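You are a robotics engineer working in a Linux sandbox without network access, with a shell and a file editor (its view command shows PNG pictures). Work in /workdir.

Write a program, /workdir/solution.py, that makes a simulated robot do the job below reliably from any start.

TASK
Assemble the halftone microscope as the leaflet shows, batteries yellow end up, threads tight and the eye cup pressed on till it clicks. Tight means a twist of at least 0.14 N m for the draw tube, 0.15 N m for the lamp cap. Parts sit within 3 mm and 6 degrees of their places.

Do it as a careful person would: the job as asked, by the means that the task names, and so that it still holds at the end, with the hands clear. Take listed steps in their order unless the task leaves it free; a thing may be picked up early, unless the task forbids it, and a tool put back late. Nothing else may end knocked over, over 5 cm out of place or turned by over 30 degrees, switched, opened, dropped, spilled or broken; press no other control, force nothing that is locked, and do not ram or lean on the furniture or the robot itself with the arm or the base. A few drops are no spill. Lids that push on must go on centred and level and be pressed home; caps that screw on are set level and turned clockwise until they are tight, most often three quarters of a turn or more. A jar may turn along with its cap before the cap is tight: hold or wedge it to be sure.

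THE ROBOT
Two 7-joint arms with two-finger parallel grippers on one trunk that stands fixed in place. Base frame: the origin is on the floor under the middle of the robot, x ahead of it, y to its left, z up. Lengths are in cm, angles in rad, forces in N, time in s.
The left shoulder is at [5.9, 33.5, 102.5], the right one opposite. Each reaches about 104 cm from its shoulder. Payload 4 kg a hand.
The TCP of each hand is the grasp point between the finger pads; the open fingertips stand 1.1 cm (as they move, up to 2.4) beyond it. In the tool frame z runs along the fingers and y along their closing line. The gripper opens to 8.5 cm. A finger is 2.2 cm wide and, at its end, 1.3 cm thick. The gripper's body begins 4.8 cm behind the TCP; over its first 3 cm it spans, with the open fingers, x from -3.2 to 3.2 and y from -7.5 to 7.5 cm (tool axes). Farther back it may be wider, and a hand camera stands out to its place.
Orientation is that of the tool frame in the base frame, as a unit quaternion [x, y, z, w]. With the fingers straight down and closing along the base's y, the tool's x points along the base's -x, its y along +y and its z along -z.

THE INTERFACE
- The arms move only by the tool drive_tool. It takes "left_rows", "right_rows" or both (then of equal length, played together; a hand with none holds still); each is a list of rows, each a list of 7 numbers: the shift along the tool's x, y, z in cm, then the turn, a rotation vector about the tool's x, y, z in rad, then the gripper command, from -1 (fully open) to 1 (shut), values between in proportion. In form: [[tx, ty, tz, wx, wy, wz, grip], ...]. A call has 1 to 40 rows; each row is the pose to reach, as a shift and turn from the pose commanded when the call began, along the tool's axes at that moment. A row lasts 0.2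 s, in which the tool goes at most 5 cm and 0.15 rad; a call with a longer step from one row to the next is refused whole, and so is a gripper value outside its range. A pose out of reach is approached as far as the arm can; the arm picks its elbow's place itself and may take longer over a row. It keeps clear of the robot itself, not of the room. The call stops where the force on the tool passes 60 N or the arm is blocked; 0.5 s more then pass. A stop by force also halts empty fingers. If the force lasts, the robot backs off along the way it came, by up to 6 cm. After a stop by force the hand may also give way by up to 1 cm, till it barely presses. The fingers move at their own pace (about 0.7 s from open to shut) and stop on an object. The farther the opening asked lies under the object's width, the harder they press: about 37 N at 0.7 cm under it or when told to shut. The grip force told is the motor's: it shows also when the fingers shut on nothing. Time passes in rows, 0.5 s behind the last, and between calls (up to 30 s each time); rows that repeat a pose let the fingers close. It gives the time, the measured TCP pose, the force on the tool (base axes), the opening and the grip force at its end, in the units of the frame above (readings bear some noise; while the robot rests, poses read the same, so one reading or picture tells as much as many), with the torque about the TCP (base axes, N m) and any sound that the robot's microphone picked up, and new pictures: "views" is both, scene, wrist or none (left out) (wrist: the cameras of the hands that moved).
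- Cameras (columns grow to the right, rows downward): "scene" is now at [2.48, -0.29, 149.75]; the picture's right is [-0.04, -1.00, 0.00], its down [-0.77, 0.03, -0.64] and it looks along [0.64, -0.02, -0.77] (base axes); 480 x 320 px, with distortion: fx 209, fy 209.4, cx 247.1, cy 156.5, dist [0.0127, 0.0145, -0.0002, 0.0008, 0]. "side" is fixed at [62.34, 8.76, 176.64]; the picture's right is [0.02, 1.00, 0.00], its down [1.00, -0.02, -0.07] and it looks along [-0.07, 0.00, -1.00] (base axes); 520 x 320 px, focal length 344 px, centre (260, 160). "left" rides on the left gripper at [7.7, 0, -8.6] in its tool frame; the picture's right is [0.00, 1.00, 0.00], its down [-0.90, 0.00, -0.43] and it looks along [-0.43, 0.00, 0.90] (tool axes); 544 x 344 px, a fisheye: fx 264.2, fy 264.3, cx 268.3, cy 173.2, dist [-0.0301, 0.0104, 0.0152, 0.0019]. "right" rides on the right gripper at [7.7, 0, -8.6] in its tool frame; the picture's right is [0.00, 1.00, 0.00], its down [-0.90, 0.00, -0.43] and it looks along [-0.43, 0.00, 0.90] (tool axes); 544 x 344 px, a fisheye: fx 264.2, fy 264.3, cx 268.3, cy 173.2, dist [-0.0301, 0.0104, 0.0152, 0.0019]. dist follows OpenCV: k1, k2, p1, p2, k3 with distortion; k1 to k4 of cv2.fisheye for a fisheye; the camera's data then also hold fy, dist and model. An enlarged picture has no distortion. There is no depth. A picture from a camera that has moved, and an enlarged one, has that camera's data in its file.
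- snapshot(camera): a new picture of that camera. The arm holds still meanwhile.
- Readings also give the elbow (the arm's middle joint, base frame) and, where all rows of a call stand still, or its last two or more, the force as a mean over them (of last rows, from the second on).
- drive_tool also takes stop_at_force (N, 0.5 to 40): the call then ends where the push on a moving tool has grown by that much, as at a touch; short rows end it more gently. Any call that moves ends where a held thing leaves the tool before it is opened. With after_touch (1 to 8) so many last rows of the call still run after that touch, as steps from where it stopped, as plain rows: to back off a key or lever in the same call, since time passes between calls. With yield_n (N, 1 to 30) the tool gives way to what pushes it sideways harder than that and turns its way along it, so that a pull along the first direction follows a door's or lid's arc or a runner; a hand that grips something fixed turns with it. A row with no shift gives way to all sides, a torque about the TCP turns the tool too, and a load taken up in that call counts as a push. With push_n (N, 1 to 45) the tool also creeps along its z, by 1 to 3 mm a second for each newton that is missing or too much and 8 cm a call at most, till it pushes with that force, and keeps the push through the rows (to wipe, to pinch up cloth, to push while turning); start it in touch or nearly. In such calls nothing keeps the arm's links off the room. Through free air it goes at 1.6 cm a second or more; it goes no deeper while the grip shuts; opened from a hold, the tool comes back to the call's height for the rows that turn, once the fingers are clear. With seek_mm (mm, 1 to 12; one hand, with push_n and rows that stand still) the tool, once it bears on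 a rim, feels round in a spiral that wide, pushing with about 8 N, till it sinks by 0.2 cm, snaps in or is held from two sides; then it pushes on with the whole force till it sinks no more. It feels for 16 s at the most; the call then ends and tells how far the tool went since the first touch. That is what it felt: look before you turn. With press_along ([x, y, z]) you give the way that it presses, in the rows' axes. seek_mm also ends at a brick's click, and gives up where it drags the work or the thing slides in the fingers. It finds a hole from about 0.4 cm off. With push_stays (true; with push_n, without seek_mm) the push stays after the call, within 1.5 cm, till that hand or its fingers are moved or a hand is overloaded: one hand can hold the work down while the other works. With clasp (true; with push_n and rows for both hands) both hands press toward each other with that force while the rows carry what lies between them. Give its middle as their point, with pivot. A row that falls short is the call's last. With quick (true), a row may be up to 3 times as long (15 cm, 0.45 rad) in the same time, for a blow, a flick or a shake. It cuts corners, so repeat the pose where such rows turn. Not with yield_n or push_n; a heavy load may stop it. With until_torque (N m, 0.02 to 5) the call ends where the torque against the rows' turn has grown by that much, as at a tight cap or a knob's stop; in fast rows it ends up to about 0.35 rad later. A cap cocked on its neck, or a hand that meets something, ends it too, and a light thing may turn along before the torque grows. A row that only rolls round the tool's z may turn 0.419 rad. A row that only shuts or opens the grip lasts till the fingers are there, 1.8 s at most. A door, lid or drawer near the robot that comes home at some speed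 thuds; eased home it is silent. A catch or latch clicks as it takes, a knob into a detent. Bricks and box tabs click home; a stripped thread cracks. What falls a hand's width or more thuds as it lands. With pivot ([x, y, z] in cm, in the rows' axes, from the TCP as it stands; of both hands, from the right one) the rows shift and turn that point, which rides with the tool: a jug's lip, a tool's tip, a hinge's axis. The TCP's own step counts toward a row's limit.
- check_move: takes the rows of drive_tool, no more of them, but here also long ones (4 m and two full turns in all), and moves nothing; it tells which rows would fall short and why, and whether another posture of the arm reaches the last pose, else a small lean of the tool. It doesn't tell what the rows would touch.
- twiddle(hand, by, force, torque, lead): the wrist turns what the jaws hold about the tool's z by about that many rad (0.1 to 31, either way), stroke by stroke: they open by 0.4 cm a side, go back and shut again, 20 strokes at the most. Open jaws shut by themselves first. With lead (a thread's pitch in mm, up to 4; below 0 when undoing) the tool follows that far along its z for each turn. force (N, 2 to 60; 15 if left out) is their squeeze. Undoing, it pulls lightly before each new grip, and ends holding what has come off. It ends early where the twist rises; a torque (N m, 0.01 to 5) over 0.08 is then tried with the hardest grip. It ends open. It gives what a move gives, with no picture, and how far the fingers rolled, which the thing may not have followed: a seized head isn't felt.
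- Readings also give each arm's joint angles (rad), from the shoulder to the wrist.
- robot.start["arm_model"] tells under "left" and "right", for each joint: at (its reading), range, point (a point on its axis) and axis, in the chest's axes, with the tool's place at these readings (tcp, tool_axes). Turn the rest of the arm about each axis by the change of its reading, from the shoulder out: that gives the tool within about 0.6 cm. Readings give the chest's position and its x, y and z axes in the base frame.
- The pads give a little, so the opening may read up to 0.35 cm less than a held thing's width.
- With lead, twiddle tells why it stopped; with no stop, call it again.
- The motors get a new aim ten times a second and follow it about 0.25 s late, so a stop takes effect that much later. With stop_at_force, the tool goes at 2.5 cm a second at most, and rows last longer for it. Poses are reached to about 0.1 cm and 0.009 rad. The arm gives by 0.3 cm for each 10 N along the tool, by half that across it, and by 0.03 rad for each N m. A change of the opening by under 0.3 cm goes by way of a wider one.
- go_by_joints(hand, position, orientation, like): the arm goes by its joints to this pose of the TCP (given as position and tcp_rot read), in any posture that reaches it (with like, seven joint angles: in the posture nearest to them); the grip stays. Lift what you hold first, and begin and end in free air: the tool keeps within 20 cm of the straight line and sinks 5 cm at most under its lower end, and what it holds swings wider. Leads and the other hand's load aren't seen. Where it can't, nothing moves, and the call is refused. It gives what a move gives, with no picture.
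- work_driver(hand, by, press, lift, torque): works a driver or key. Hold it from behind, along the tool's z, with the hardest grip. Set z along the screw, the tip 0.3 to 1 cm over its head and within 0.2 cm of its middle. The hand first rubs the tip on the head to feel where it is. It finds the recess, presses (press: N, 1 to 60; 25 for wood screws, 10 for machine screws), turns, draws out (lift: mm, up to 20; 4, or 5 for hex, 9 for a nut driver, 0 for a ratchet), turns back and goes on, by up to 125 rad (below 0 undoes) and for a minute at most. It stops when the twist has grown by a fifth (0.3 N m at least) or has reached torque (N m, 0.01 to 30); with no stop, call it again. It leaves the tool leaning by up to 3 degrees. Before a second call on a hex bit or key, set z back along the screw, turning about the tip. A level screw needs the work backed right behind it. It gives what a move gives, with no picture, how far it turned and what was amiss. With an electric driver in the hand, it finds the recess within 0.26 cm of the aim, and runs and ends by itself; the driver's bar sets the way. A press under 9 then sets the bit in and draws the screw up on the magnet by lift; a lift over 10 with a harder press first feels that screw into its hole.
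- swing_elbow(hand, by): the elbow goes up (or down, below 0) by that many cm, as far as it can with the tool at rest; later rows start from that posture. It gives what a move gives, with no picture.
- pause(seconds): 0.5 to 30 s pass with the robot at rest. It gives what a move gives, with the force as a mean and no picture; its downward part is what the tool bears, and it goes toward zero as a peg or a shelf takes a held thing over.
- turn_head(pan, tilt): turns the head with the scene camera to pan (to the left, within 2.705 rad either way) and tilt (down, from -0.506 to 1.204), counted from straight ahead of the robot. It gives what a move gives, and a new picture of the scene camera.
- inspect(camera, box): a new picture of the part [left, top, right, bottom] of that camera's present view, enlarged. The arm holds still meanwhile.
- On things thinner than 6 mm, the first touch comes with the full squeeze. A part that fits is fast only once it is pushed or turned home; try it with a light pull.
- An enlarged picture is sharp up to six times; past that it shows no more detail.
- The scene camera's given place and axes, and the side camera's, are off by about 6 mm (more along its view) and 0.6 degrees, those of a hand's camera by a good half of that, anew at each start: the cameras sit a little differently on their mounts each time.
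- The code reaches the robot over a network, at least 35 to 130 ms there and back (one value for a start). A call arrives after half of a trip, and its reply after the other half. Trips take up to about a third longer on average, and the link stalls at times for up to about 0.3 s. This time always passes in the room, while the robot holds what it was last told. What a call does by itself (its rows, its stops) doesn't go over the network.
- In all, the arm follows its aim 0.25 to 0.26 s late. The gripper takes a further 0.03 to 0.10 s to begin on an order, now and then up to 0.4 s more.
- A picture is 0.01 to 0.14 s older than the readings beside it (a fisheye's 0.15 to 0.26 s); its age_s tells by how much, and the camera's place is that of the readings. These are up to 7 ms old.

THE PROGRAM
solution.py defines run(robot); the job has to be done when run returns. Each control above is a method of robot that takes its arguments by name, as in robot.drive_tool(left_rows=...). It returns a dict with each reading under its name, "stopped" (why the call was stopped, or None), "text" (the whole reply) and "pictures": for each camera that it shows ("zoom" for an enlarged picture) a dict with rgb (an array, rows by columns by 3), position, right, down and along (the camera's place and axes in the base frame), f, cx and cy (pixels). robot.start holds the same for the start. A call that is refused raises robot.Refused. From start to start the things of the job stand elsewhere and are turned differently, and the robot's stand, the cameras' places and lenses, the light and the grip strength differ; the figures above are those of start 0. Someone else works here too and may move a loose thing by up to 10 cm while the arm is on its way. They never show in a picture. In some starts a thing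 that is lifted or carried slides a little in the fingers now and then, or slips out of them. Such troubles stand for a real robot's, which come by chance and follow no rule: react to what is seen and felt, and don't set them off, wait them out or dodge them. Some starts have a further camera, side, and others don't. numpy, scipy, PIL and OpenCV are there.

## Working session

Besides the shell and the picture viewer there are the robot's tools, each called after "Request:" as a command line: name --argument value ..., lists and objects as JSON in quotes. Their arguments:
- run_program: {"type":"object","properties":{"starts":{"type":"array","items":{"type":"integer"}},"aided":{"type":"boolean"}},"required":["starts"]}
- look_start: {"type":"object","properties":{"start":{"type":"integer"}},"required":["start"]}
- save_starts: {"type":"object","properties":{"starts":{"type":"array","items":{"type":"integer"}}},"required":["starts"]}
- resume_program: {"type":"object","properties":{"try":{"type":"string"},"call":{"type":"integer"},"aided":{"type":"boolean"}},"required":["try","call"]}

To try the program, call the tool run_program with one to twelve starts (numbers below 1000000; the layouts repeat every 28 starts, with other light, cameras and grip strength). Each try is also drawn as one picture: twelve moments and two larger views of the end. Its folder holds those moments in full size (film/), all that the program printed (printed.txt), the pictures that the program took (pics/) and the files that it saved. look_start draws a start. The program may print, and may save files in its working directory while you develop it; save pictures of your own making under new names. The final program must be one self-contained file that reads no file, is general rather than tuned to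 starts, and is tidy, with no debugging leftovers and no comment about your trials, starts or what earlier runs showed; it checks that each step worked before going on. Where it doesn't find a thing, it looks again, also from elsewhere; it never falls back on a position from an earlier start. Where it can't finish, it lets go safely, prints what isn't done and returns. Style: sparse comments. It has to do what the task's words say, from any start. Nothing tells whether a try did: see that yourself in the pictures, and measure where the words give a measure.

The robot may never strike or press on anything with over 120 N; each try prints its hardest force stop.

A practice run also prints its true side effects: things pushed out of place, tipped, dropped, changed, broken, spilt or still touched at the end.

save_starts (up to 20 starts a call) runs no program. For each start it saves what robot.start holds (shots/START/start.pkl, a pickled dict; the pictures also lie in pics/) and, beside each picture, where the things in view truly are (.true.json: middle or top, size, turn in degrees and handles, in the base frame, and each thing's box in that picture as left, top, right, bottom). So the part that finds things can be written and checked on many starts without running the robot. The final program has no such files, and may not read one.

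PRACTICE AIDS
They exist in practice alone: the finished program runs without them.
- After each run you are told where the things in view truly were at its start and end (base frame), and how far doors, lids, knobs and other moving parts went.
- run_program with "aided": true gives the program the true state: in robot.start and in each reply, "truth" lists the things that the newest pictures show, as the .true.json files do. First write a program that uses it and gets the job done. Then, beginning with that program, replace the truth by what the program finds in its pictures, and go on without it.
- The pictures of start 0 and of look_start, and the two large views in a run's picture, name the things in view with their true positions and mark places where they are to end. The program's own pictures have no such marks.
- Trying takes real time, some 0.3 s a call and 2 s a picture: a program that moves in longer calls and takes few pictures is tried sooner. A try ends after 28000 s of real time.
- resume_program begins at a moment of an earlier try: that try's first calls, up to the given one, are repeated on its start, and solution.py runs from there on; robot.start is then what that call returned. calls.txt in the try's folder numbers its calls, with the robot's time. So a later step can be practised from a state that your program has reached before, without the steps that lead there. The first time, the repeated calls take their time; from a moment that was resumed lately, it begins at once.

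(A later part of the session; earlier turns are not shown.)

```bash
cd /workdir && cat src/25_match.py src/27_room.py
```

```text
# Middle and spread of each paint's tone (log of red/green, blue/green and green), counted from the tablecloth's.
PAINTS = {
    "cloth": ((0, 0, 0), (0.035, 0.04, 0.5)),
    "wood": ((0.09, -0.39, 0.65), (0.1, 0.16, 0.55)),
    "steel": ((-0.16, 0.02, 0.2), (0.04, 0.05, 0.5)),
    "black": ((-0.075, -0.08, -0.3), (0.05, 0.09, 0.7)),
    "chrome": ((-0.075, -0.07, 0.45), (0.055, 0.08, 0.7)),
    "white": ((-0.07, -0.1, 0.9), (0.06, 0.08, 0.45)),
    "glass": ((-0.43, 0.2, 0.2), (0.1, 0.08, 0.5)),
    "gold": ((0.21, -1.05, -0.05), (0.16, 0.38, 0.6)),
    "red": ((1.15, -0.25, -1.1), (0.55, 0.4, 1.2)),
    "green": ((-0.5, -0.52, 0.15), (0.3, 0.22, 0.7)),
    "yellow": ((0.04, -1.0, 0.85), (0.14, 0.33, 0.5)),
    "blue": ((-0.45, 0.42, -0.1), (0.16, 0.14, 0.9)),
}


def tone_of(log):
    return log @ np.array([[1, 0, 0], [-1, -1, 1], [0, 1, 0]], np.float32)


def paint_fit(tone, paint):
    middle, spread = PAINTS[paint]
    return (1 / (1 + (((tone - middle) / spread) ** 2).sum(axis=-1) ** 2)).astype(np.float32)


class Evidence:
    """A small copy of a view round a point: edge directions and paints, to be matched with templates."""

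    def __init__(self, view, point, span, density):
        self.view, self.zoom = view, density / view.scale(point)
        self.side = fft.next_fast_len(int(2 * span * density), real=True)
        self.corner = view.project(point) - (self.side // 2) / self.zoom
        grid = self.corner + np.dstack(np.mgrid[:self.side, :self.side][::-1]) / self.zoom
        log = sample(cv2.GaussianBlur(view.log, (0, 0), max(0.6, 0.5 / self.zoom)), grid)
        self.inside, self.tone = view.inside(grid), tone_of(log) - view.lens.cloth
        dx, dy = (cv2.Sobel(log, cv2.CV_32F, *order, scale=1 / 8) for order in ((1, 0), (0, 1)))
        xx, yy, xy = ((a * b).sum(axis=2) for a, b in ((dx, dx), (dy, dy), (dx, dy)))
        self.spectra = {name: fft.rfft2(cv2.GaussianBlur(edges * self.inside / (xx + yy + 0.04 ** 2), (0, 0), 0.6))
                        for name, edges in (("square", xx - yy), ("slant", 2 * xy))}

    def match(self, layer, offsets, values):
        if layer not in self.spectra:
            self.spectra[layer] = fft.rfft2(paint_fit(self.tone, layer) * self.inside)
        kernel = np.zeros((self.side, self.side), np.float32)
        cells = -np.rint(offsets * self.zoom).astype(int) % self.side
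        np.add.at(kernel, (cells[:, 1], cells[:, 0]), np.float32(values))
        return fft.rfft2(kernel) * self.spectra[layer]

    def scores(self, shape, pose):
        """From 0 to 1, the match of the shape, turned as in the pose, with its origin at each pixel."""
        middle = self.view.project(pose.p)
        _, pixels, normals = self.view.outline(shape, pose)
        nx, ny = normals.T
        edges = (self.match("square", pixels - middle, nx * nx - ny * ny)
                 + self.match("slant", pixels - middle, 2 * nx * ny)) / max(len(pixels), 1)
        patches = shape.patches(pose.to_own(self.view.camera.p))
        weight = sum(areas.sum() ** 0.5 for _, areas in patches.values())
        paints = np.zeros_like(edges)
        for paint, (points, areas) in patches.items():
            paints += self.match(paint, self.view.project(pose.to_base(points)) - middle, areas / areas.sum() ** 0.5 / weight)
        edges, paints = fft.irfft2([edges, paints], (self.side, self.side))
        return np.maximum(edges, 0) * np.sqrt(0.05 + 0.95 * np.maximum(paints, 0))

    def pixels(self, points):
        return ((self.view.project(points) - self.corner) * self.zoom).astype(np.float32)


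def disc(radius):
    return cv2.getStructuringElement(cv2.MORPH_ELLIPSE, (2 * radius + 1,) * 2)


def directions(step, tilts):
    """Axes spread evenly over a band of tilts from upright."""
    axes = []
    for tilt in np.linspace(*tilts, int(round((tilts[1] - tilts[0]) / step)) + 1):
        axes += list(np.sin(tilt) * circle(np.sin(tilt), step) + np.cos(tilt) * UP)
    return axes


def search(views, shape, guesses, reach, rises, detail):
    """For each guess at one spot, the best (score, pose) within reach and at one of the rises over it; best first."""
    density = detail / shape.size
    evidence = [Evidence(view, guesses[0].p, reach + shape.size / 2 + max(rises) + 1, density) for view in views]
    steps = np.arange(-reach, reach + 1e-6, 0.8 / density)
    shifts = np.stack(np.meshgrid(steps, steps, rises), axis=-1).reshape(len(steps), -1, 3)
    found, pixels = [], {}
    for guess in guesses:
        level = round(guess.p[2], 2)
        if level not in pixels:
            pixels[level] = [e.pixels(guess.p + shifts) for e in evidence]
        total = 0
        for e, at in zip(evidence, pixels[level]):
            scores = e.scores(shape, guess)
            leeway = disc(round(e.view.lens.play * density))
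            total += sample(0.8 * cv2.dilate(scores, leeway) + 0.2 * scores, at) / len(views)
        best = np.unravel_index(np.argmax(total), total.shape)
        found.append((float(total[best]), guess.shifted(shifts[best])))
    return sorted(found, key=lambda hit: -hit[0])


def polish(views, shape, pose, slack=FREE):
    """The pose drawn onto the edges, with a score of how well it then fits."""
    pose, met = refine(views, shape, pose, slack)
    return np.cbrt(search(views, shape, [pose], 0, [0.0], 70)[0][0] ** 2 * met), pose


def calibrate(views, shape, pose, marks, slack):
    """Learns a camera's mount from views of one thing from many sides; gives the thing's pose and the edges met.

    The marks are round members of the thing, each with its offset."""
    lens, seen = views[0].lens, []
    for view, (mark, at) in product(views, marks):
        place = pose * Pose(at)
        evidence = Evidence(view, place.p, 8, 14)
        middle = evidence.side // 2
        scores = evidence.scores(mark, place)[middle - 16:middle + 17, middle - 16:middle + 17]
        seen.append(view.project(place.p) + (np.array(cv2.minMaxLoc(scores)[3]) - 16) / evidence.zoom)

    def adjusted(x):
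        lens.mount = Pose(x[:3], turn(x[3:6]))
        return Pose(pose.p + x[6:9], turn(x[9] * UP) @ pose.R)

    def misses(x):
        thing = adjusted(x)
        pixels = [view.project(thing.to_base(at)) for view, (_, at) in product(views, marks)]
        return np.r_[(np.array(pixels) - seen).ravel() / 2, x / np.r_[MOUNT_SLACK, 0.6, 0.6, min(slack[2], 0.3), 0.05]]

    return refine(views, shape, adjusted(least_squares(misses, np.zeros(10), loss="soft_l1").x), slack, lens=lens)


class Chart:
    """Survey pictures laid onto a level plane: for each cell, how well it fits each paint."""

    STEP, CORNER, CELLS = 0.25, np.array([36.0, -64.0]), (272, 512)

    def __init__(self, views, height):
        cells = np.dstack(np.mgrid[:self.CELLS[0], :self.CELLS[1]])
        self.points = np.dstack([self.CORNER + self.STEP * cells, np.full(self.CELLS, height)])
        self.views, self.shown = views, np.array([view.shows(self.points) for view in views])
        self.tones = np.array([sample(cv2.GaussianBlur(tone_of(view.log), (0, 0), 1.0), view.project(self.points))
                               for view in views])

    def learn_cloth(self):
        for view in self.views:
            own = np.array([other.lens is view.lens for other in self.views])
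            tones = self.tones[own][self.shown[own]][::37]
            for _ in range(4):
                view.lens.cloth = np.average(tones, axis=0, weights=paint_fit(tones - view.lens.cloth, "cloth") ** 2)

    def fit(self, *paints):
        """The mean over the views of the best fit among the paints."""
        total = np.zeros(self.CELLS, np.float32)
        for view, shown, tones in zip(self.views, self.shown, self.tones):
            total[shown] += np.max([paint_fit(tones[shown] - view.lens.cloth, paint) for paint in paints], axis=0)
        return total / np.maximum(self.shown.sum(axis=0), 1).astype(np.float32)

    def detail(self):
        """High where edges run in all directions, as they do round a small part."""
        total = np.zeros((*self.CELLS, 3), np.float32)
        for shown, tones in zip(self.shown, self.tones):
            dx, dy = (cv2.Sobel(tones, cv2.CV_32F, *order, scale=1 / 8) for order in ((1, 0), (0, 1)))
            moments = np.dstack([(a * b).sum(axis=2) for a, b in ((dx, dx), (dy, dy), (dx, dy))])
            total += shown[..., None] * moments / (moments[..., :1] + moments[..., 1:2] + 0.05 ** 2)
        xx, yy, xy = cv2.split(self.blurred(total / np.maximum(self.shown.sum(axis=0), 1)[..., None], 1.2))
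        return (xx + yy) / 2 - np.hypot((xx - yy) / 2, xy)

    def blurred(self, image, cm):
        return cv2.GaussianBlur(image, (0, 0), cm / self.STEP)

    def rectangle(self, inner, outer, size, yaws):
        """The score and pose of the rectangle that has the most of one fit inside and of the other round it."""
        half = int((np.hypot(*size) / 2 + 2) / self.STEP)
        offsets = np.dstack([*np.mgrid[-half:half + 1, -half:half + 1], np.zeros((2 * half + 1,) * 2)]) * self.STEP
        found = []
        for yaw in yaws:
            away = box_distance((offsets @ turn(yaw * UP))[..., :2], np.array(size) / 2)
            total = sum(cv2.filter2D(image, -1, zone / np.float32(zone.sum()), borderType=cv2.BORDER_CONSTANT)
                        for image, zone in ((inner, away < 0), (outer, (away > 0) & (away < 1.5))))
            found.append((total.max(), Pose(self.points[np.unravel_index(total.argmax(), total.shape)], turn(yaw * UP))))
        return max(found, key=lambda hit: hit[0])

    def hull(self, image):
        """The convex hull of the large patches of a fit."""
        patches = cv2.morphologyEx(np.uint8(self.blurred(image, 0.5) > 0.5), cv2.MORPH_OPEN, disc(10))
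        if not patches.any():
            raise Trouble("the table is not in view")
        return cv2.fillConvexPoly(patches, cv2.convexHull(cv2.findNonZero(patches)), 1)

    def peaks(self, image, count, apart, least):
        """The highest cells, each that far from the others."""
        image, cells = image.copy(), []
        while len(cells) < count and image.max() > least:
            cells.append(np.unravel_index(image.argmax(), image.shape))
            cv2.circle(image, (int(cells[-1][1]), int(cells[-1][0])), int(apart / self.STEP), 0, -1)
        return cells

    def at(self, image, points):
        cells = np.rint((points[..., :2] - self.CORNER) / self.STEP).astype(int)
        return image[tuple(np.clip(cells, 0, np.array(self.CELLS) - 1).T)]


# ---------------------------------------------------------------- the table and what is on it

TABLE_HEIGHT = 74.0
LEAFLET = Block((20, 46, 29), "white")
LIKELY, SURE = 0.22, 0.37


@dataclass(eq=False)
class Part:
    """Heights count from the table: the mouth that takes the part, and the part's middle once it is home.

    The fingers reach down the part by hold."""
    name: str
    shape: Lathed
    column: float
    mouth: float
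    seat: float
    hold: float
    joint: str = "slide"
    pose: Pose = None

    @property
    def home(self):
        return np.array([self.column, 0, self.seat])


def leaflet_steps():
    return [Part("objective lens", LENS, BARREL_X, 7.6, 4.3, 0.7),
            Part("spacer ring", SPACER, BARREL_X, 7.6, 5.7, 0.7),
            Part("scale ring", SCALE, BARREL_X, 7.6, 7.1, 0.7),
            Part("draw tube", DRAW_TUBE, BARREL_X, 7.6, 9.2, 2.2, "thread"),
            Part("eyepiece", EYEPIECE, BARREL_X, 11.6, 11.7, 1.7),
            Part("eye cup", EYE_CUP, BARREL_X, 13.7, 13.9, 1.1, "click"),
            Part("first battery", BATTERY, LAMP_X, 11.6, 4.3, 1.5),
            Part("second battery", BATTERY, LAMP_X, 11.6, 9.3, 1.5),
            Part("lamp cap", LAMP_CAP, LAMP_X, 11.6, 11.8, 1.1, "thread")]


@dataclass
class Sighting:
    score: float
    pose: Pose
    shape: Lathed


def apart(a, b):
    """The distance in plan."""
    return np.linalg.norm((a - b)[..., :2], axis=-1)


def nearest_views(views, point, count=3):
    shown = [view for view in views if view.shows(point + np.outer([0, 4], UP), margin=20).all()]
    return sorted(shown, key=lambda view: np.linalg.norm(view.camera.p - point))[:count]


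class Room:
    def __init__(self):
        self.table, self.loose, self.stand_shape, self.sightings = TABLE_HEIGHT, leaflet_steps(), STAND, []
        self.stand = self.board = self.leaflet = self.chart = self.inland = None

    def on_table(self, point, rise=0.0):
        return np.r_[point[:2], self.table + rise]

    def resting(self, shape, point, axes):
        return [Pose(self.on_table(point, shape.depth(axis)), swing(UP, axis)) for axis in axes]

    def fixtures(self):
        return [(shape, pose * Pose(at)) for body, pose in ((BOARD, self.board), (self.stand_shape, self.stand)) if pose
                for shape, at in body.members]

    def obstacles(self, spot=None):
        """Shapes and poses of all that is on the table, but for the round things that stand at the spot."""
        things = self.fixtures() + [(part.shape, part.pose) for part in self.loose] + [(LEAFLET, self.leaflet)]
        return [(shape, pose) for shape, pose in things
                if pose and (spot is None or isinstance(shape, Block) or apart(pose.p, spot) > 1)]

    def distance(self, points, obstacles):
        return np.min([points[:, 2] - self.table, *(shape.distance(pose.to_own(points)) for shape, pose in obstacles)], axis=0)

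    def screened(self, point, eye, obstacles):
        return self.distance(point + np.arange(1.5, 20)[:, None] * unit(eye - point), obstacles).min() < 0.5

    def map_out(self, views):
        """Finds the table's edge, the leaflet, the board and the stand in the pictures of a survey."""
        chart = self.chart = Chart(views, self.table + 1.2)
        chart.learn_cloth()
        cloth, ground = chart.fit("cloth"), chart.fit("cloth", "wood")
        table = chart.hull(cloth)
        self.inland = cv2.distanceTransform(table, cv2.DIST_L2, 5) * chart.STEP
        white = chart.fit("white") * table
        broad = white * np.minimum(chart.blurred(white, 4) / 0.35, 1)
        score, pose = chart.rectangle(broad, (table - white) * chart.shown.any(axis=0), (2, 42), np.arange(-0.6, 0.6, 0.02))
        if score > 1.1:
            foot = Pose(self.on_table(pose.to_base(np.array([-1.0, 0, 0]))), pose.R @ turn([0, 0.35, 0]))
            self.leaflet = foot * Pose(LEAFLET.half * [1, 0, 1])
        self.board = self.find_body(BOARD, chart.fit("wood"), cloth)
        self.stand = self.find_body(self.stand_shape, chart.fit("steel"), ground)

    def find_body(self, body, inner, outer):
        """The board or the stand, by its base's colour first and then by its edges."""
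        _, pose = self.chart.rectangle(inner, outer, 2 * body.members[0][0].half[:2], np.arange(0, np.pi, 0.05))
        pose = Pose(self.on_table(pose.p), pose.R)
        for reach, yaws in ((5, np.arange(0, 2 * np.pi, np.pi / 24)), (1.5, np.arange(-0.09, 0.1, 0.03))):
            if not (views := nearest_views(self.chart.views, pose.p)):
                return None
            guesses = [Pose(pose.p, turn(yaw * UP) @ pose.R) for yaw in yaws]
            score, pose = search(views, body, guesses, reach, [0.0], 90)[0]
        return refine(views, body, pose, SLIDING, (0.6, 0.45, 0.3))[0] if score > 0.25 else None

    def floors(self, spot, within=2.5):
        """Heights over the table at which a part near this spot may rest."""
        return np.array([0.0] + [pose.p[2] + shape.half[2] - self.table for shape, pose in self.fixtures()
                                 if isinstance(shape, Block) and box_distance(pose.to_own(spot)[:2], shape.half[:2]) < within])

    def rises(self, spot, step):
        return np.add.outer(self.floors(spot), np.arange(-0.2, 0.21, step)).ravel()

    def open_ground(self, chart):
        """Where on the table a loose part may be: not at the leaflet or on any large print."""
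        other = np.uint8((chart.fit("cloth", "wood", "steel") < 0.4) & (self.inland > 0))
        large = cv2.morphologyEx(other, cv2.MORPH_OPEN, np.ones((31, 31), np.uint8))
        region = (self.inland > 1) & (cv2.dilate(large, disc(3)) == 0)
        if self.leaflet:
            region &= LEAFLET.distance(self.leaflet.to_own(chart.points)) > 0
        return region

    def find_parts(self):
        """Matches the loose parts with the likely spots of the survey."""
        chart, fixtures = Chart(self.chart.views, self.table + 1.8), self.fixtures()
        columns = [(shape, pose) for shape, pose in fixtures if isinstance(shape, Lathed)]
        region = self.open_ground(chart) & np.all([apart(chart.points, pose.p) > shape.radius for shape, pose in columns], axis=0)
        cells = chart.peaks(chart.detail() * region, 40, 3.2, 0.03)
        axes = directions(0.3, (0, 0.6)) + directions(0.25, (np.pi / 2, np.pi / 2)) + [-UP]
        self.sightings = []
        for shape in self.loose_shapes():
            promise = chart.blurred(chart.fit(*shape.paints - {"chrome"}), 1.2)
            for cell in sorted(cells, key=lambda cell: -promise[cell])[:16 if "black" in shape.paints else 7]:
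                point = chart.points[cell]
                if views := nearest_views([view for view in chart.views if not self.screened(point, view.camera.p, columns)], point):
                    score, pose = search(views, shape, self.resting(shape, point, axes), 3.0, self.rises(point, 0.2), 36)[0]
                    if chart.at(self.inland, pose.p) > 0.5 and self.distance(pose.p[None] + UP, columns)[0] > 0.6 * shape.radius:
                        self.sightings.append(Sighting(score, pose, shape))
        self.assign()

    def loose_shapes(self):
        return list(dict.fromkeys(part.shape for part in self.loose))

    def assign(self):
        """Shares the things sighted out among the loose parts. Sightings at one place are of one thing."""
        things = []
        for sighting in sorted(self.sightings, key=lambda sighting: -sighting.score):
            for best, fits in things:
                if apart(sighting.pose.p, best.pose.p) < max(best.shape.radius + 0.6 * sighting.shape.radius, 2.3):
                    fits.setdefault(sighting.shape, sighting)
                    break
            else:
                things.append((sighting, {sighting.shape: sighting}))
        gains = np.array([[max(fits[part.shape].score - LIKELY, 0) if part.shape in fits else 0 for _, fits in things]
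                          for part in self.loose])
        for part in self.loose:
            part.pose = None
        for k, j in zip(*linear_sum_assignment(gains, maximize=True)):
            if gains[k, j]:
                self.loose[k].pose = things[j][1][self.loose[k].shape].pose

    def forget(self, spot, shape=None):
        """Drops the sightings at the spot, or just those of one shape; gives the best score among them."""
        gone = [s for s in self.sightings if apart(s.pose.p, spot) < 2.3 and shape in (None, s.shape)]
        self.sightings = [s for s in self.sightings if not any(s is other for other in gone)]
        return max((s.score for s in gone), default=0)

    def confirm(self, shape, pose):
        self.forget(pose.p)
        self.sightings.append(Sighting(1.0, pose, shape))

    def identify(self, views, shape, spot):
        """What close views show at the spot: this shape or one that looks like it."""
        found = []
        for other in self.loose_shapes():
            if other is shape or "black" in other.paints & shape.paints:
                guesses = self.resting(other, spot, directions(0.25, (0, np.pi)))
                found += [Sighting(*hit, other) for hit in search(views, other, guesses, 2.0, self.rises(spot, 0.1), 48)]
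        found = sorted(found, key=lambda sighting: -sighting.score)[:6]
        return max((Sighting(*polish(views, s.shape, s.pose), s.shape) for s in found), key=lambda sighting: sighting.score)

    def at_rest(self, views, shape, pose):
        """The pose made exact, with the knowledge that a part which is all but upright stands flat on a floor."""
        pose, _ = refine(views, shape, pose)
        axis = -pose.axis if shape in RINGS and pose.axis[2] < 0 else pose.axis
        floors = self.table + self.floors(pose.p, shape.radius) + shape.height / 2
        level = floors[np.argmin(abs(floors - pose.p[2]))]
        if abs(axis[2]) < np.cos(0.14) or abs(level - pose.p[2]) > 0.4:
            return Pose(pose.p, swing(UP, axis))
        return refine(views, shape, Pose(np.r_[pose.p[:2], level], swing(UP, np.sign(axis[2]) * UP)), SLIDING)[0]

    def free_spots(self, radius, origin, shoulder):
        """Level, roomy places within easy reach of that shoulder for a part that comes from the origin, the best first."""
        chart = self.chart
        points, room = chart.points.reshape(-1, 3), np.full(self.inland.size, 8.0)
        for shape, pose in self.obstacles(origin):
            if shape is BOARD.members[0][0]:
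                room[abs(box_distance(pose.to_own(points)[:, :2], shape.half[:2])) < radius + 2] = 0
            else:
                room = np.minimum(room, shape.distance(pose.to_own(points + 0.4 * UP)))
        room = room.reshape(chart.CELLS) * (chart.blurred(chart.fit("cloth", "wood"), 1.5) > 0.35)
        usable = (room > radius + 1.5) & (self.inland > 6) & (abs(apart(chart.points, shoulder) - 55) < 11)
        merit = usable * (20 + room + 0.3 * np.minimum(self.inland, 14) - 0.12 * apart(chart.points, origin))
        spots = [chart.points[cell] for cell in chart.peaks(merit, 10, 5, 0)]
        return [self.on_table(spot, self.floors(spot, 0).max()) for spot in spots]
```

```bash
cd /workdir && cat src/30_hand.py src/40_plan.py
```

```text
# ---------------------------------------------------------------- hands

DOWN = np.diag([-1.0, 1.0, -1.0])
FULL_OPENING = 8.5
EASY_POSTURE = [-0.3, 0.4, -0.8, 1.45, 0.3, 1.45, 2.2]
CLEAR_SIGHT = 0.2
ARM, FOREARM, WRIST = 42.08, 31.43, 30.95
FISHEYE_F, FISHEYE_CENTRE = 264.0, np.array([270.0, 172.0])


def tool_axes(yaw, lean=np.zeros(3)):
    """Fingers down and turned by yaw about the vertical, then leant by a level rotation vector."""
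    return turn(lean) @ turn(yaw * UP) @ DOWN


def fingertip(opening):
    """How far the fingertips stand beyond the TCP."""
    return -3.27 + np.sqrt(5.7 ** 2 - (opening / 2 - 0.6) ** 2)


@dataclass
class Hold:
    """A grip on a part: the part's pose in the tool frame and its width between the pads."""
    part: Part
    pose: Pose
    width: float
    cost: float = 0.0


class Hand:
    def __init__(self, robot, side, readings):
        self.robot, self.side, self.readings = robot, side, readings
        self.sign = 1 if side == "left" else -1
        self.lens, self.offsets, self.hold = Lens(), [], None
        self.grip = 1 - 2 * min(self.opening / FULL_OPENING, 1)
        self.shoulder = np.add(robot.start["arm_model"][side]["point"][1], readings["chest position"])
        place = self.shoulder + [32, 18.5 * self.sign, 1.5]
        self.rest = Pose(place, tool_axes(self.yaw(place, 0.5)))

    def read(self, name):
        return self.readings[f"{self.side}_{name}"]

    @property
    def pose(self):
        return Pose(np.array(self.read("position"), float), Rotation.from_quat(self.read("tcp_rot")).as_matrix())

    @property
    def opening(self):
        return self.read("width")

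    def grips(self, width):
        return width - 0.45 < self.opening < width + 0.2

    def call(self, control, **arguments):
        reply = getattr(self.robot, control)(**arguments)
        self.readings.update({key: value for key, value in reply.items() if key != "pictures"})
        return reply

    def yaw(self, point, twist=0.0):
        """The yaw of the tool at that point when the wrist has been turned by twist from pointing away."""
        return float(np.arctan2(point[1] - self.shoulder[1], point[0] - self.shoulder[0])) + self.sign * twist

    def twist_and_lean(self, pose):
        lean = swing(-UP, pose.axis)
        level = lean.T @ pose.R @ DOWN
        twist = self.sign * (np.arctan2(level[1, 0], level[0, 0]) - self.yaw(pose.p))
        return (twist + 0.2) % (2 * np.pi) - 0.2, rotvec(lean)

    def reaches(self, pose, spare=1.5):
        """Whether the arm, with its elbow up, can take this pose."""
        line = pose.p - WRIST * pose.axis - self.shoulder
        span = np.linalg.norm(line)
        if not 28 < span < ARM + FOREARM - spare:
            return False
        bend = np.arccos((span ** 2 + FOREARM ** 2 - ARM ** 2) / (2 * span * FOREARM))
        forearm = turn(bend * unit(np.cross(UP, line))) @ line
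        return angle_between(forearm, pose.axis) < 2.03 - 0.05 * spare and abs(self.twist_and_lean(pose)[0] - 3) < 3 - 0.2 * spare

    def unwind(self):
        """Goes by the joints to the place of rest, in the posture that the work is planned for."""
        self.call("go_by_joints", hand=self.side, position=self.rest.p.tolist(), like=EASY_POSTURE,
                  orientation=Rotation.from_matrix(self.rest.R).as_quat().tolist())

    def between(self, start, goal, stride, pace):
        (twist0, lean0), (twist1, lean1) = self.twist_and_lean(start), self.twist_and_lean(goal)
        yaw0, yaw1 = self.yaw(start.p, twist0), self.yaw(goal.p, twist1)
        rotation = abs(yaw1 - yaw0) + np.linalg.norm(lean1 - lean0)
        count = int(max(np.linalg.norm(goal.p - start.p) / stride, rotation / pace)) + 1
        return [Pose(start.p + s * (goal.p - start.p), tool_axes(yaw0 + s * (yaw1 - yaw0), lean0 + s * (lean1 - lean0)))
                for s in np.arange(1, count + 1) / count]

    def trace(self, goals, stride, pace):
        poses = [self.pose]
        for goal in goals:
            poses += self.between(poses[-1], goal, stride, pace)
        return poses[1:]

    def rows(self, poses):
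        back = self.pose.inverse()
        return [[*map(float, step.p), *map(float, rotvec(step.R)), self.grip] for step in (back * p for p in poses)]

    def drive(self, rows, **options):
        return self.call("drive_tool", **{f"{self.side}_rows": rows}, **options)

    def stay(self, count=1, **options):
        return self.drive([[0, 0, 0, 0, 0, 0, self.grip]] * count, **options)

    def move(self, *goals, stride=3.0):
        """Goes through the poses in free air."""
        poses = self.trace(goals, stride, 0.13)
        while poses:
            count = next((k for k, pose in enumerate(poses[:40]) if np.linalg.norm(rotvec(self.pose.R.T @ pose.R)) > 2.8), 40)
            reply = self.drive(self.rows(poses[:count]))
            last, poses = poses[:count][-1], poses[count:]
            if reply["stopped"] or np.linalg.norm(self.pose.p - last.p) > 1.5:
                raise Trouble(f"the {self.side} hand did not get where it was sent: {reply['stopped']}")

    def shift(self, by, stride=1.0, **options):
        """A straight move; tells why it was stopped, if it was."""
        count = int(np.linalg.norm(by) / stride) + 1
        step = self.pose.R.T @ by / count
        return self.drive([[*map(float, k * step), 0, 0, 0, self.grip] for k in range(1, count + 1)], **options)["stopped"]

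    def settle(self, goal, tolerance=0.04):
        """Works off the arm's small level error. The arm only answers to a step of some size, so each one has a hop."""
        for _ in range(6):
            if apart(goal.p, self.pose.p) < tolerance and np.linalg.norm(rotvec(self.pose.R.T @ goal.R)) < 0.008:
                return
            self.drive(self.rows([goal.shifted(0.3 * UP), goal]))

    def set_opening(self, opening):
        self.grip = float(1 - 2 * np.clip(opening / FULL_OPENING, 0, 1))
        self.stay()

    def picture(self, point, span):
        """An enlarged view that takes in that span on each side of the point."""
        self.stay()
        local = (self.pose * CAMERA).to_own(point)
        off_axis = np.arctan2(np.hypot(*local[:2]), local[2])
        middle = FISHEYE_CENTRE + FISHEYE_F * off_axis * unit(local[:2] + 1e-9)
        half = np.maximum(45.0, FISHEYE_F * np.arctan(np.array(span) / np.linalg.norm(local)))
        box = np.clip(np.r_[middle - half, middle + half], 0, [544, 344, 544, 344])
        reply = self.robot.inspect(camera=self.side, box=[int(b) for b in box])
        view = View(reply["pictures"]["zoom"], self.lens)
        self.offsets.append((view.told * CAMERA.inverse()).p - self.pose.p)
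        self.lens.offset = np.mean(self.offsets, axis=0)
        return view


def looking_at(point, yaw, pitch, distance):
    """The tool pose whose camera sees the point clear of the fingers, at that pitch from straight down."""
    axes = tool_axes(yaw, (pitch - CLEAR_SIGHT) * heading(yaw - np.pi / 2))
    sight = np.array([-np.sin(CLEAR_SIGHT), 0, np.cos(CLEAR_SIGHT)])
    return Pose(point - axes @ (distance * sight + CAMERA.p), axes)


# ---------------------------------------------------------------- planning

HOVER, SPARE, PAD = 7.0, 1.2, 1.1


@cache
def hand_points(opening):
    """Points on the hand in the tool frame, and the margin that each needs."""
    tip, pad = fingertip(opening), opening / 2
    boxes = [((-PAD, pad, tip - 3.8), (PAD, pad + 1.3, tip), 0.6, 0.0),
             ((-1.9, pad, tip - 6.5), (1.9, pad + 3.4, tip - 3.8), 1.2, 0.1),
             ((-1.4, 4, -10), (1.4, 7.6, -2.5), 1.5, 0.3),
             ((-3.2, 0, -12), (3.2, 4.5, -4.8), 2, 0.6),
             ((3, 0, -14), (10.5, 4.5, -7.3), 2, 0.6),
             ((-4.7, 0, -36), (4.7, 4.7, -12), 4, 1.0)]
    faces = [(box_points(low, high, step)[0] * [1, side, 1], margin) for (low, high, step, margin), side in product(boxes, (1, -1))]
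    return joined((points, np.full(len(points), margin)) for points, margin in faces)


def clearance(room, obstacles, tool, opening, hold=None):
    """The least gap between the hand, with what it holds, and the obstacles."""
    points, margins = hand_points(round(min(opening, FULL_OPENING), 1))
    gap = (room.distance(tool.to_base(points), obstacles) - margins).min()
    if hold:
        gap = min(gap, room.distance((tool * hold.pose).to_base(hold.part.shape.rims[0][::5]), obstacles).min())
    return gap


def route(room, hand, goal):
    """Poses that take the hand to the goal through free air, as low as can be."""
    obstacles, start, options = room.obstacles(), hand.pose, []

    def gap(pose):
        return clearance(room, obstacles, pose, hand.opening, hand.hold)

    wanted = min(2.5, gap(start), gap(goal)) - 0.1
    for rise, back in sorted(product((0, 3, 7, 12, 18), (0, 4, 9, 16)), key=sum):
        level = min(start.p[2], goal.p[2]) + rise
        way = [pose.shifted(max(level - pose.p[2], 0) * UP - back * heading(hand.yaw(pose.p))) for pose in (start, goal)]
        poses = hand.trace([*way, goal], 2.0, 0.2)
        if all(hand.reaches(pose, 0.3) for pose in poses[1:]):
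            options.append((min(map(gap, poses)), [*way, goal] if rise or back else [goal]))
            if options[-1][0] > wanted:
                break
    least, way = max(options, key=lambda option: option[0], default=(-np.inf, None))
    if least < min(wanted, 0.3):
        raise Trouble(f"the {hand.side} hand has no free way")
    return way


def viewpoints(room, hand, point, wishes, screens):
    """For each wished (twist, pitch, distance), a tool pose much like it that is free and adds a new view."""
    changes = sorted(product(np.arange(-1.8, 1.9, 0.3), (0, -0.15, 0.15, -0.3, 0.3, 0.45), (0, 3, 7, 12)),
                     key=lambda change: np.abs(change) @ [1, 2.5, 0.08])
    poses, sights, obstacles = [], [], room.obstacles()
    for wish in wishes:
        for twist, pitch, distance in np.add(wish, changes):
            pose = looking_at(point, hand.yaw(point, twist), pitch, distance)
            eye = (pose * CAMERA).p
            if (pose.p[2] > room.table + 11 and hand.reaches(pose, 2.0)
                    and all(angle_between(eye - point, sight) > 0.3 for sight in sights)
                    and not room.screened(point, eye, screens)
                    and clearance(room, obstacles, pose, hand.opening, hand.hold) > 2.5):
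                poses.append(pose)
                sights.append(eye - point)
                break
    return sorted(poses, key=lambda pose: hand.twist_and_lean(pose)[0])


def make_hold(part, end=1, slant=0.0, share=1.0, bite=PAD):
    """The grip at one end of a part with the fingers slanted from its axis.

    One corner of the pads reaches that share of the usual way down the part, the other passes its axis by bite."""
    shape, depth, side = part.shape, share * part.hold, -1 if slant < 0 else 1
    if depth > min(shape.height - 0.3, 3.5):
        return None
    down = np.arange(0, depth + 0.15, 0.05)
    widths = shape.width_at(end * (shape.height / 2 - down))
    width, tip = widths.max(), fingertip(widths.max()) * UP
    out, beyond = np.array([np.sin(slant), 0, -np.cos(slant)]), side * np.array([np.cos(slant), 0, np.sin(slant)])
    face = (out @ (tip - [side * PAD, 0, 0]) + depth) * out + (beyond @ (tip + [side * PAD, 0, 0]) - bite) * beyond
    line = face - down[:, None] * out
    contact = 0.05 * np.sum((abs(line[:, 0]) < PAD - 0.1) & (line[:, 2] < tip[2] - 0.1) & (widths > width - 0.1))
    if contact < 0.4:
        return None
    cost = 2 * abs(slant) + 0.3 * abs(np.log(share)) + 0.3 * abs(bite - PAD) + 1.5 * max(0.9 - contact, 0)
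    return Hold(part, Pose(face - shape.height / 2 * out, turn([0, np.pi * (end > 0) - slant, 0])), width, cost)


def all_holds(part):
    slants = (0, 0.15, 0.3, 0.45, 0.6, 0.8, 1.0, 1.3, np.pi / 2)
    holds = [make_hold(part, *options) for options in product(
        (1, -1), {side * slant for side in (1, -1) for slant in slants}, (1, 0.75, 1.35, 2), (PAD, 1.5, 1.9, 0.8, 0.5))]
    return sorted(filter(None, holds), key=lambda hold: hold.cost)


def tool_for(room, hand, hold, place, hover=HOVER):
    """The (cost, tool pose) of the best turn of the hand round a part at that place, or None."""
    obstacles, options = room.obstacles(place.p), []
    toward = np.arctan2(place.axis[1], place.axis[0]) if abs(place.axis[2]) < 0.999 else hand.yaw(place.p)
    for spin in toward + np.arange(0, 2 * np.pi, np.pi / 12):
        tool = Pose(place.p, turn(toward * UP) @ turn([0, angle_between(UP, place.axis), 0])
                    @ turn((spin - toward) * UP)) * hold.pose.inverse()
        way = [tool.shifted(-back * tool.axis) for back in (0, 2, 4, hover)]
        if tool.axis[2] < -0.5 and hand.reaches(way[0]) and hand.reaches(way[-1]):
            gap = clearance(room, obstacles, tool, hold.width)
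            if gap > 0.12:
                gap = min(gap, *(clearance(room, obstacles, pose, hold.width + SPARE) for pose in way))
                wide = clearance(room, obstacles, way[0].shifted(UP), hold.width + SPARE)
                cost = 3 * max(0.6 - gap, 0) + 0.3 * max(2 - wide, 0) + 0.02 * abs(hand.twist_and_lean(tool)[0] - 0.7)
                options += [(cost, tool)] * int(gap > 0.12)
    return min(options, key=lambda option: option[0], default=None)


def landing(room, hand, hold, spots, axes):
    """The (cost, tool pose) with which the held part can be set down, with its axis one of these ways, or None."""
    for spot, axis in product(spots, axes):
        if found := tool_for(room, hand, hold, Pose(spot + hold.part.shape.depth(axis) * UP, swing(UP, axis))):
            return found
    return None


def resting_axes(hand):
    """Upright is best; else lying with the top toward that hand's shoulder, from where it can be stood up."""
    return [UP], [-heading(np.radians(-20.0 * hand.sign))]


def plan_transfer(room, hands, builder, part):
    """The hand, grip and tool pose with which to bring a part to where the builder can take it from above."""
    spots = room.free_spots(part.shape.radius, part.pose.p, builder.shoulder)
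    for axes in resting_axes(builder):
        best = np.inf, None
        for hold, hand in product(all_holds(part), hands):
            if hold.cost >= best[0]:
                break
            if (pick := tool_for(room, hand, hold, part.pose)) and hold.cost + pick[0] < best[0]:
                if (drop := landing(room, hand, hold, spots, axes)) and hold.cost + pick[0] + drop[0] < best[0]:
                    best = hold.cost + pick[0] + drop[0], (hand, hold, pick[1])
        if best[1]:
            return best[1]
    raise Trouble(f"no grip on the {part.name} is free")
```

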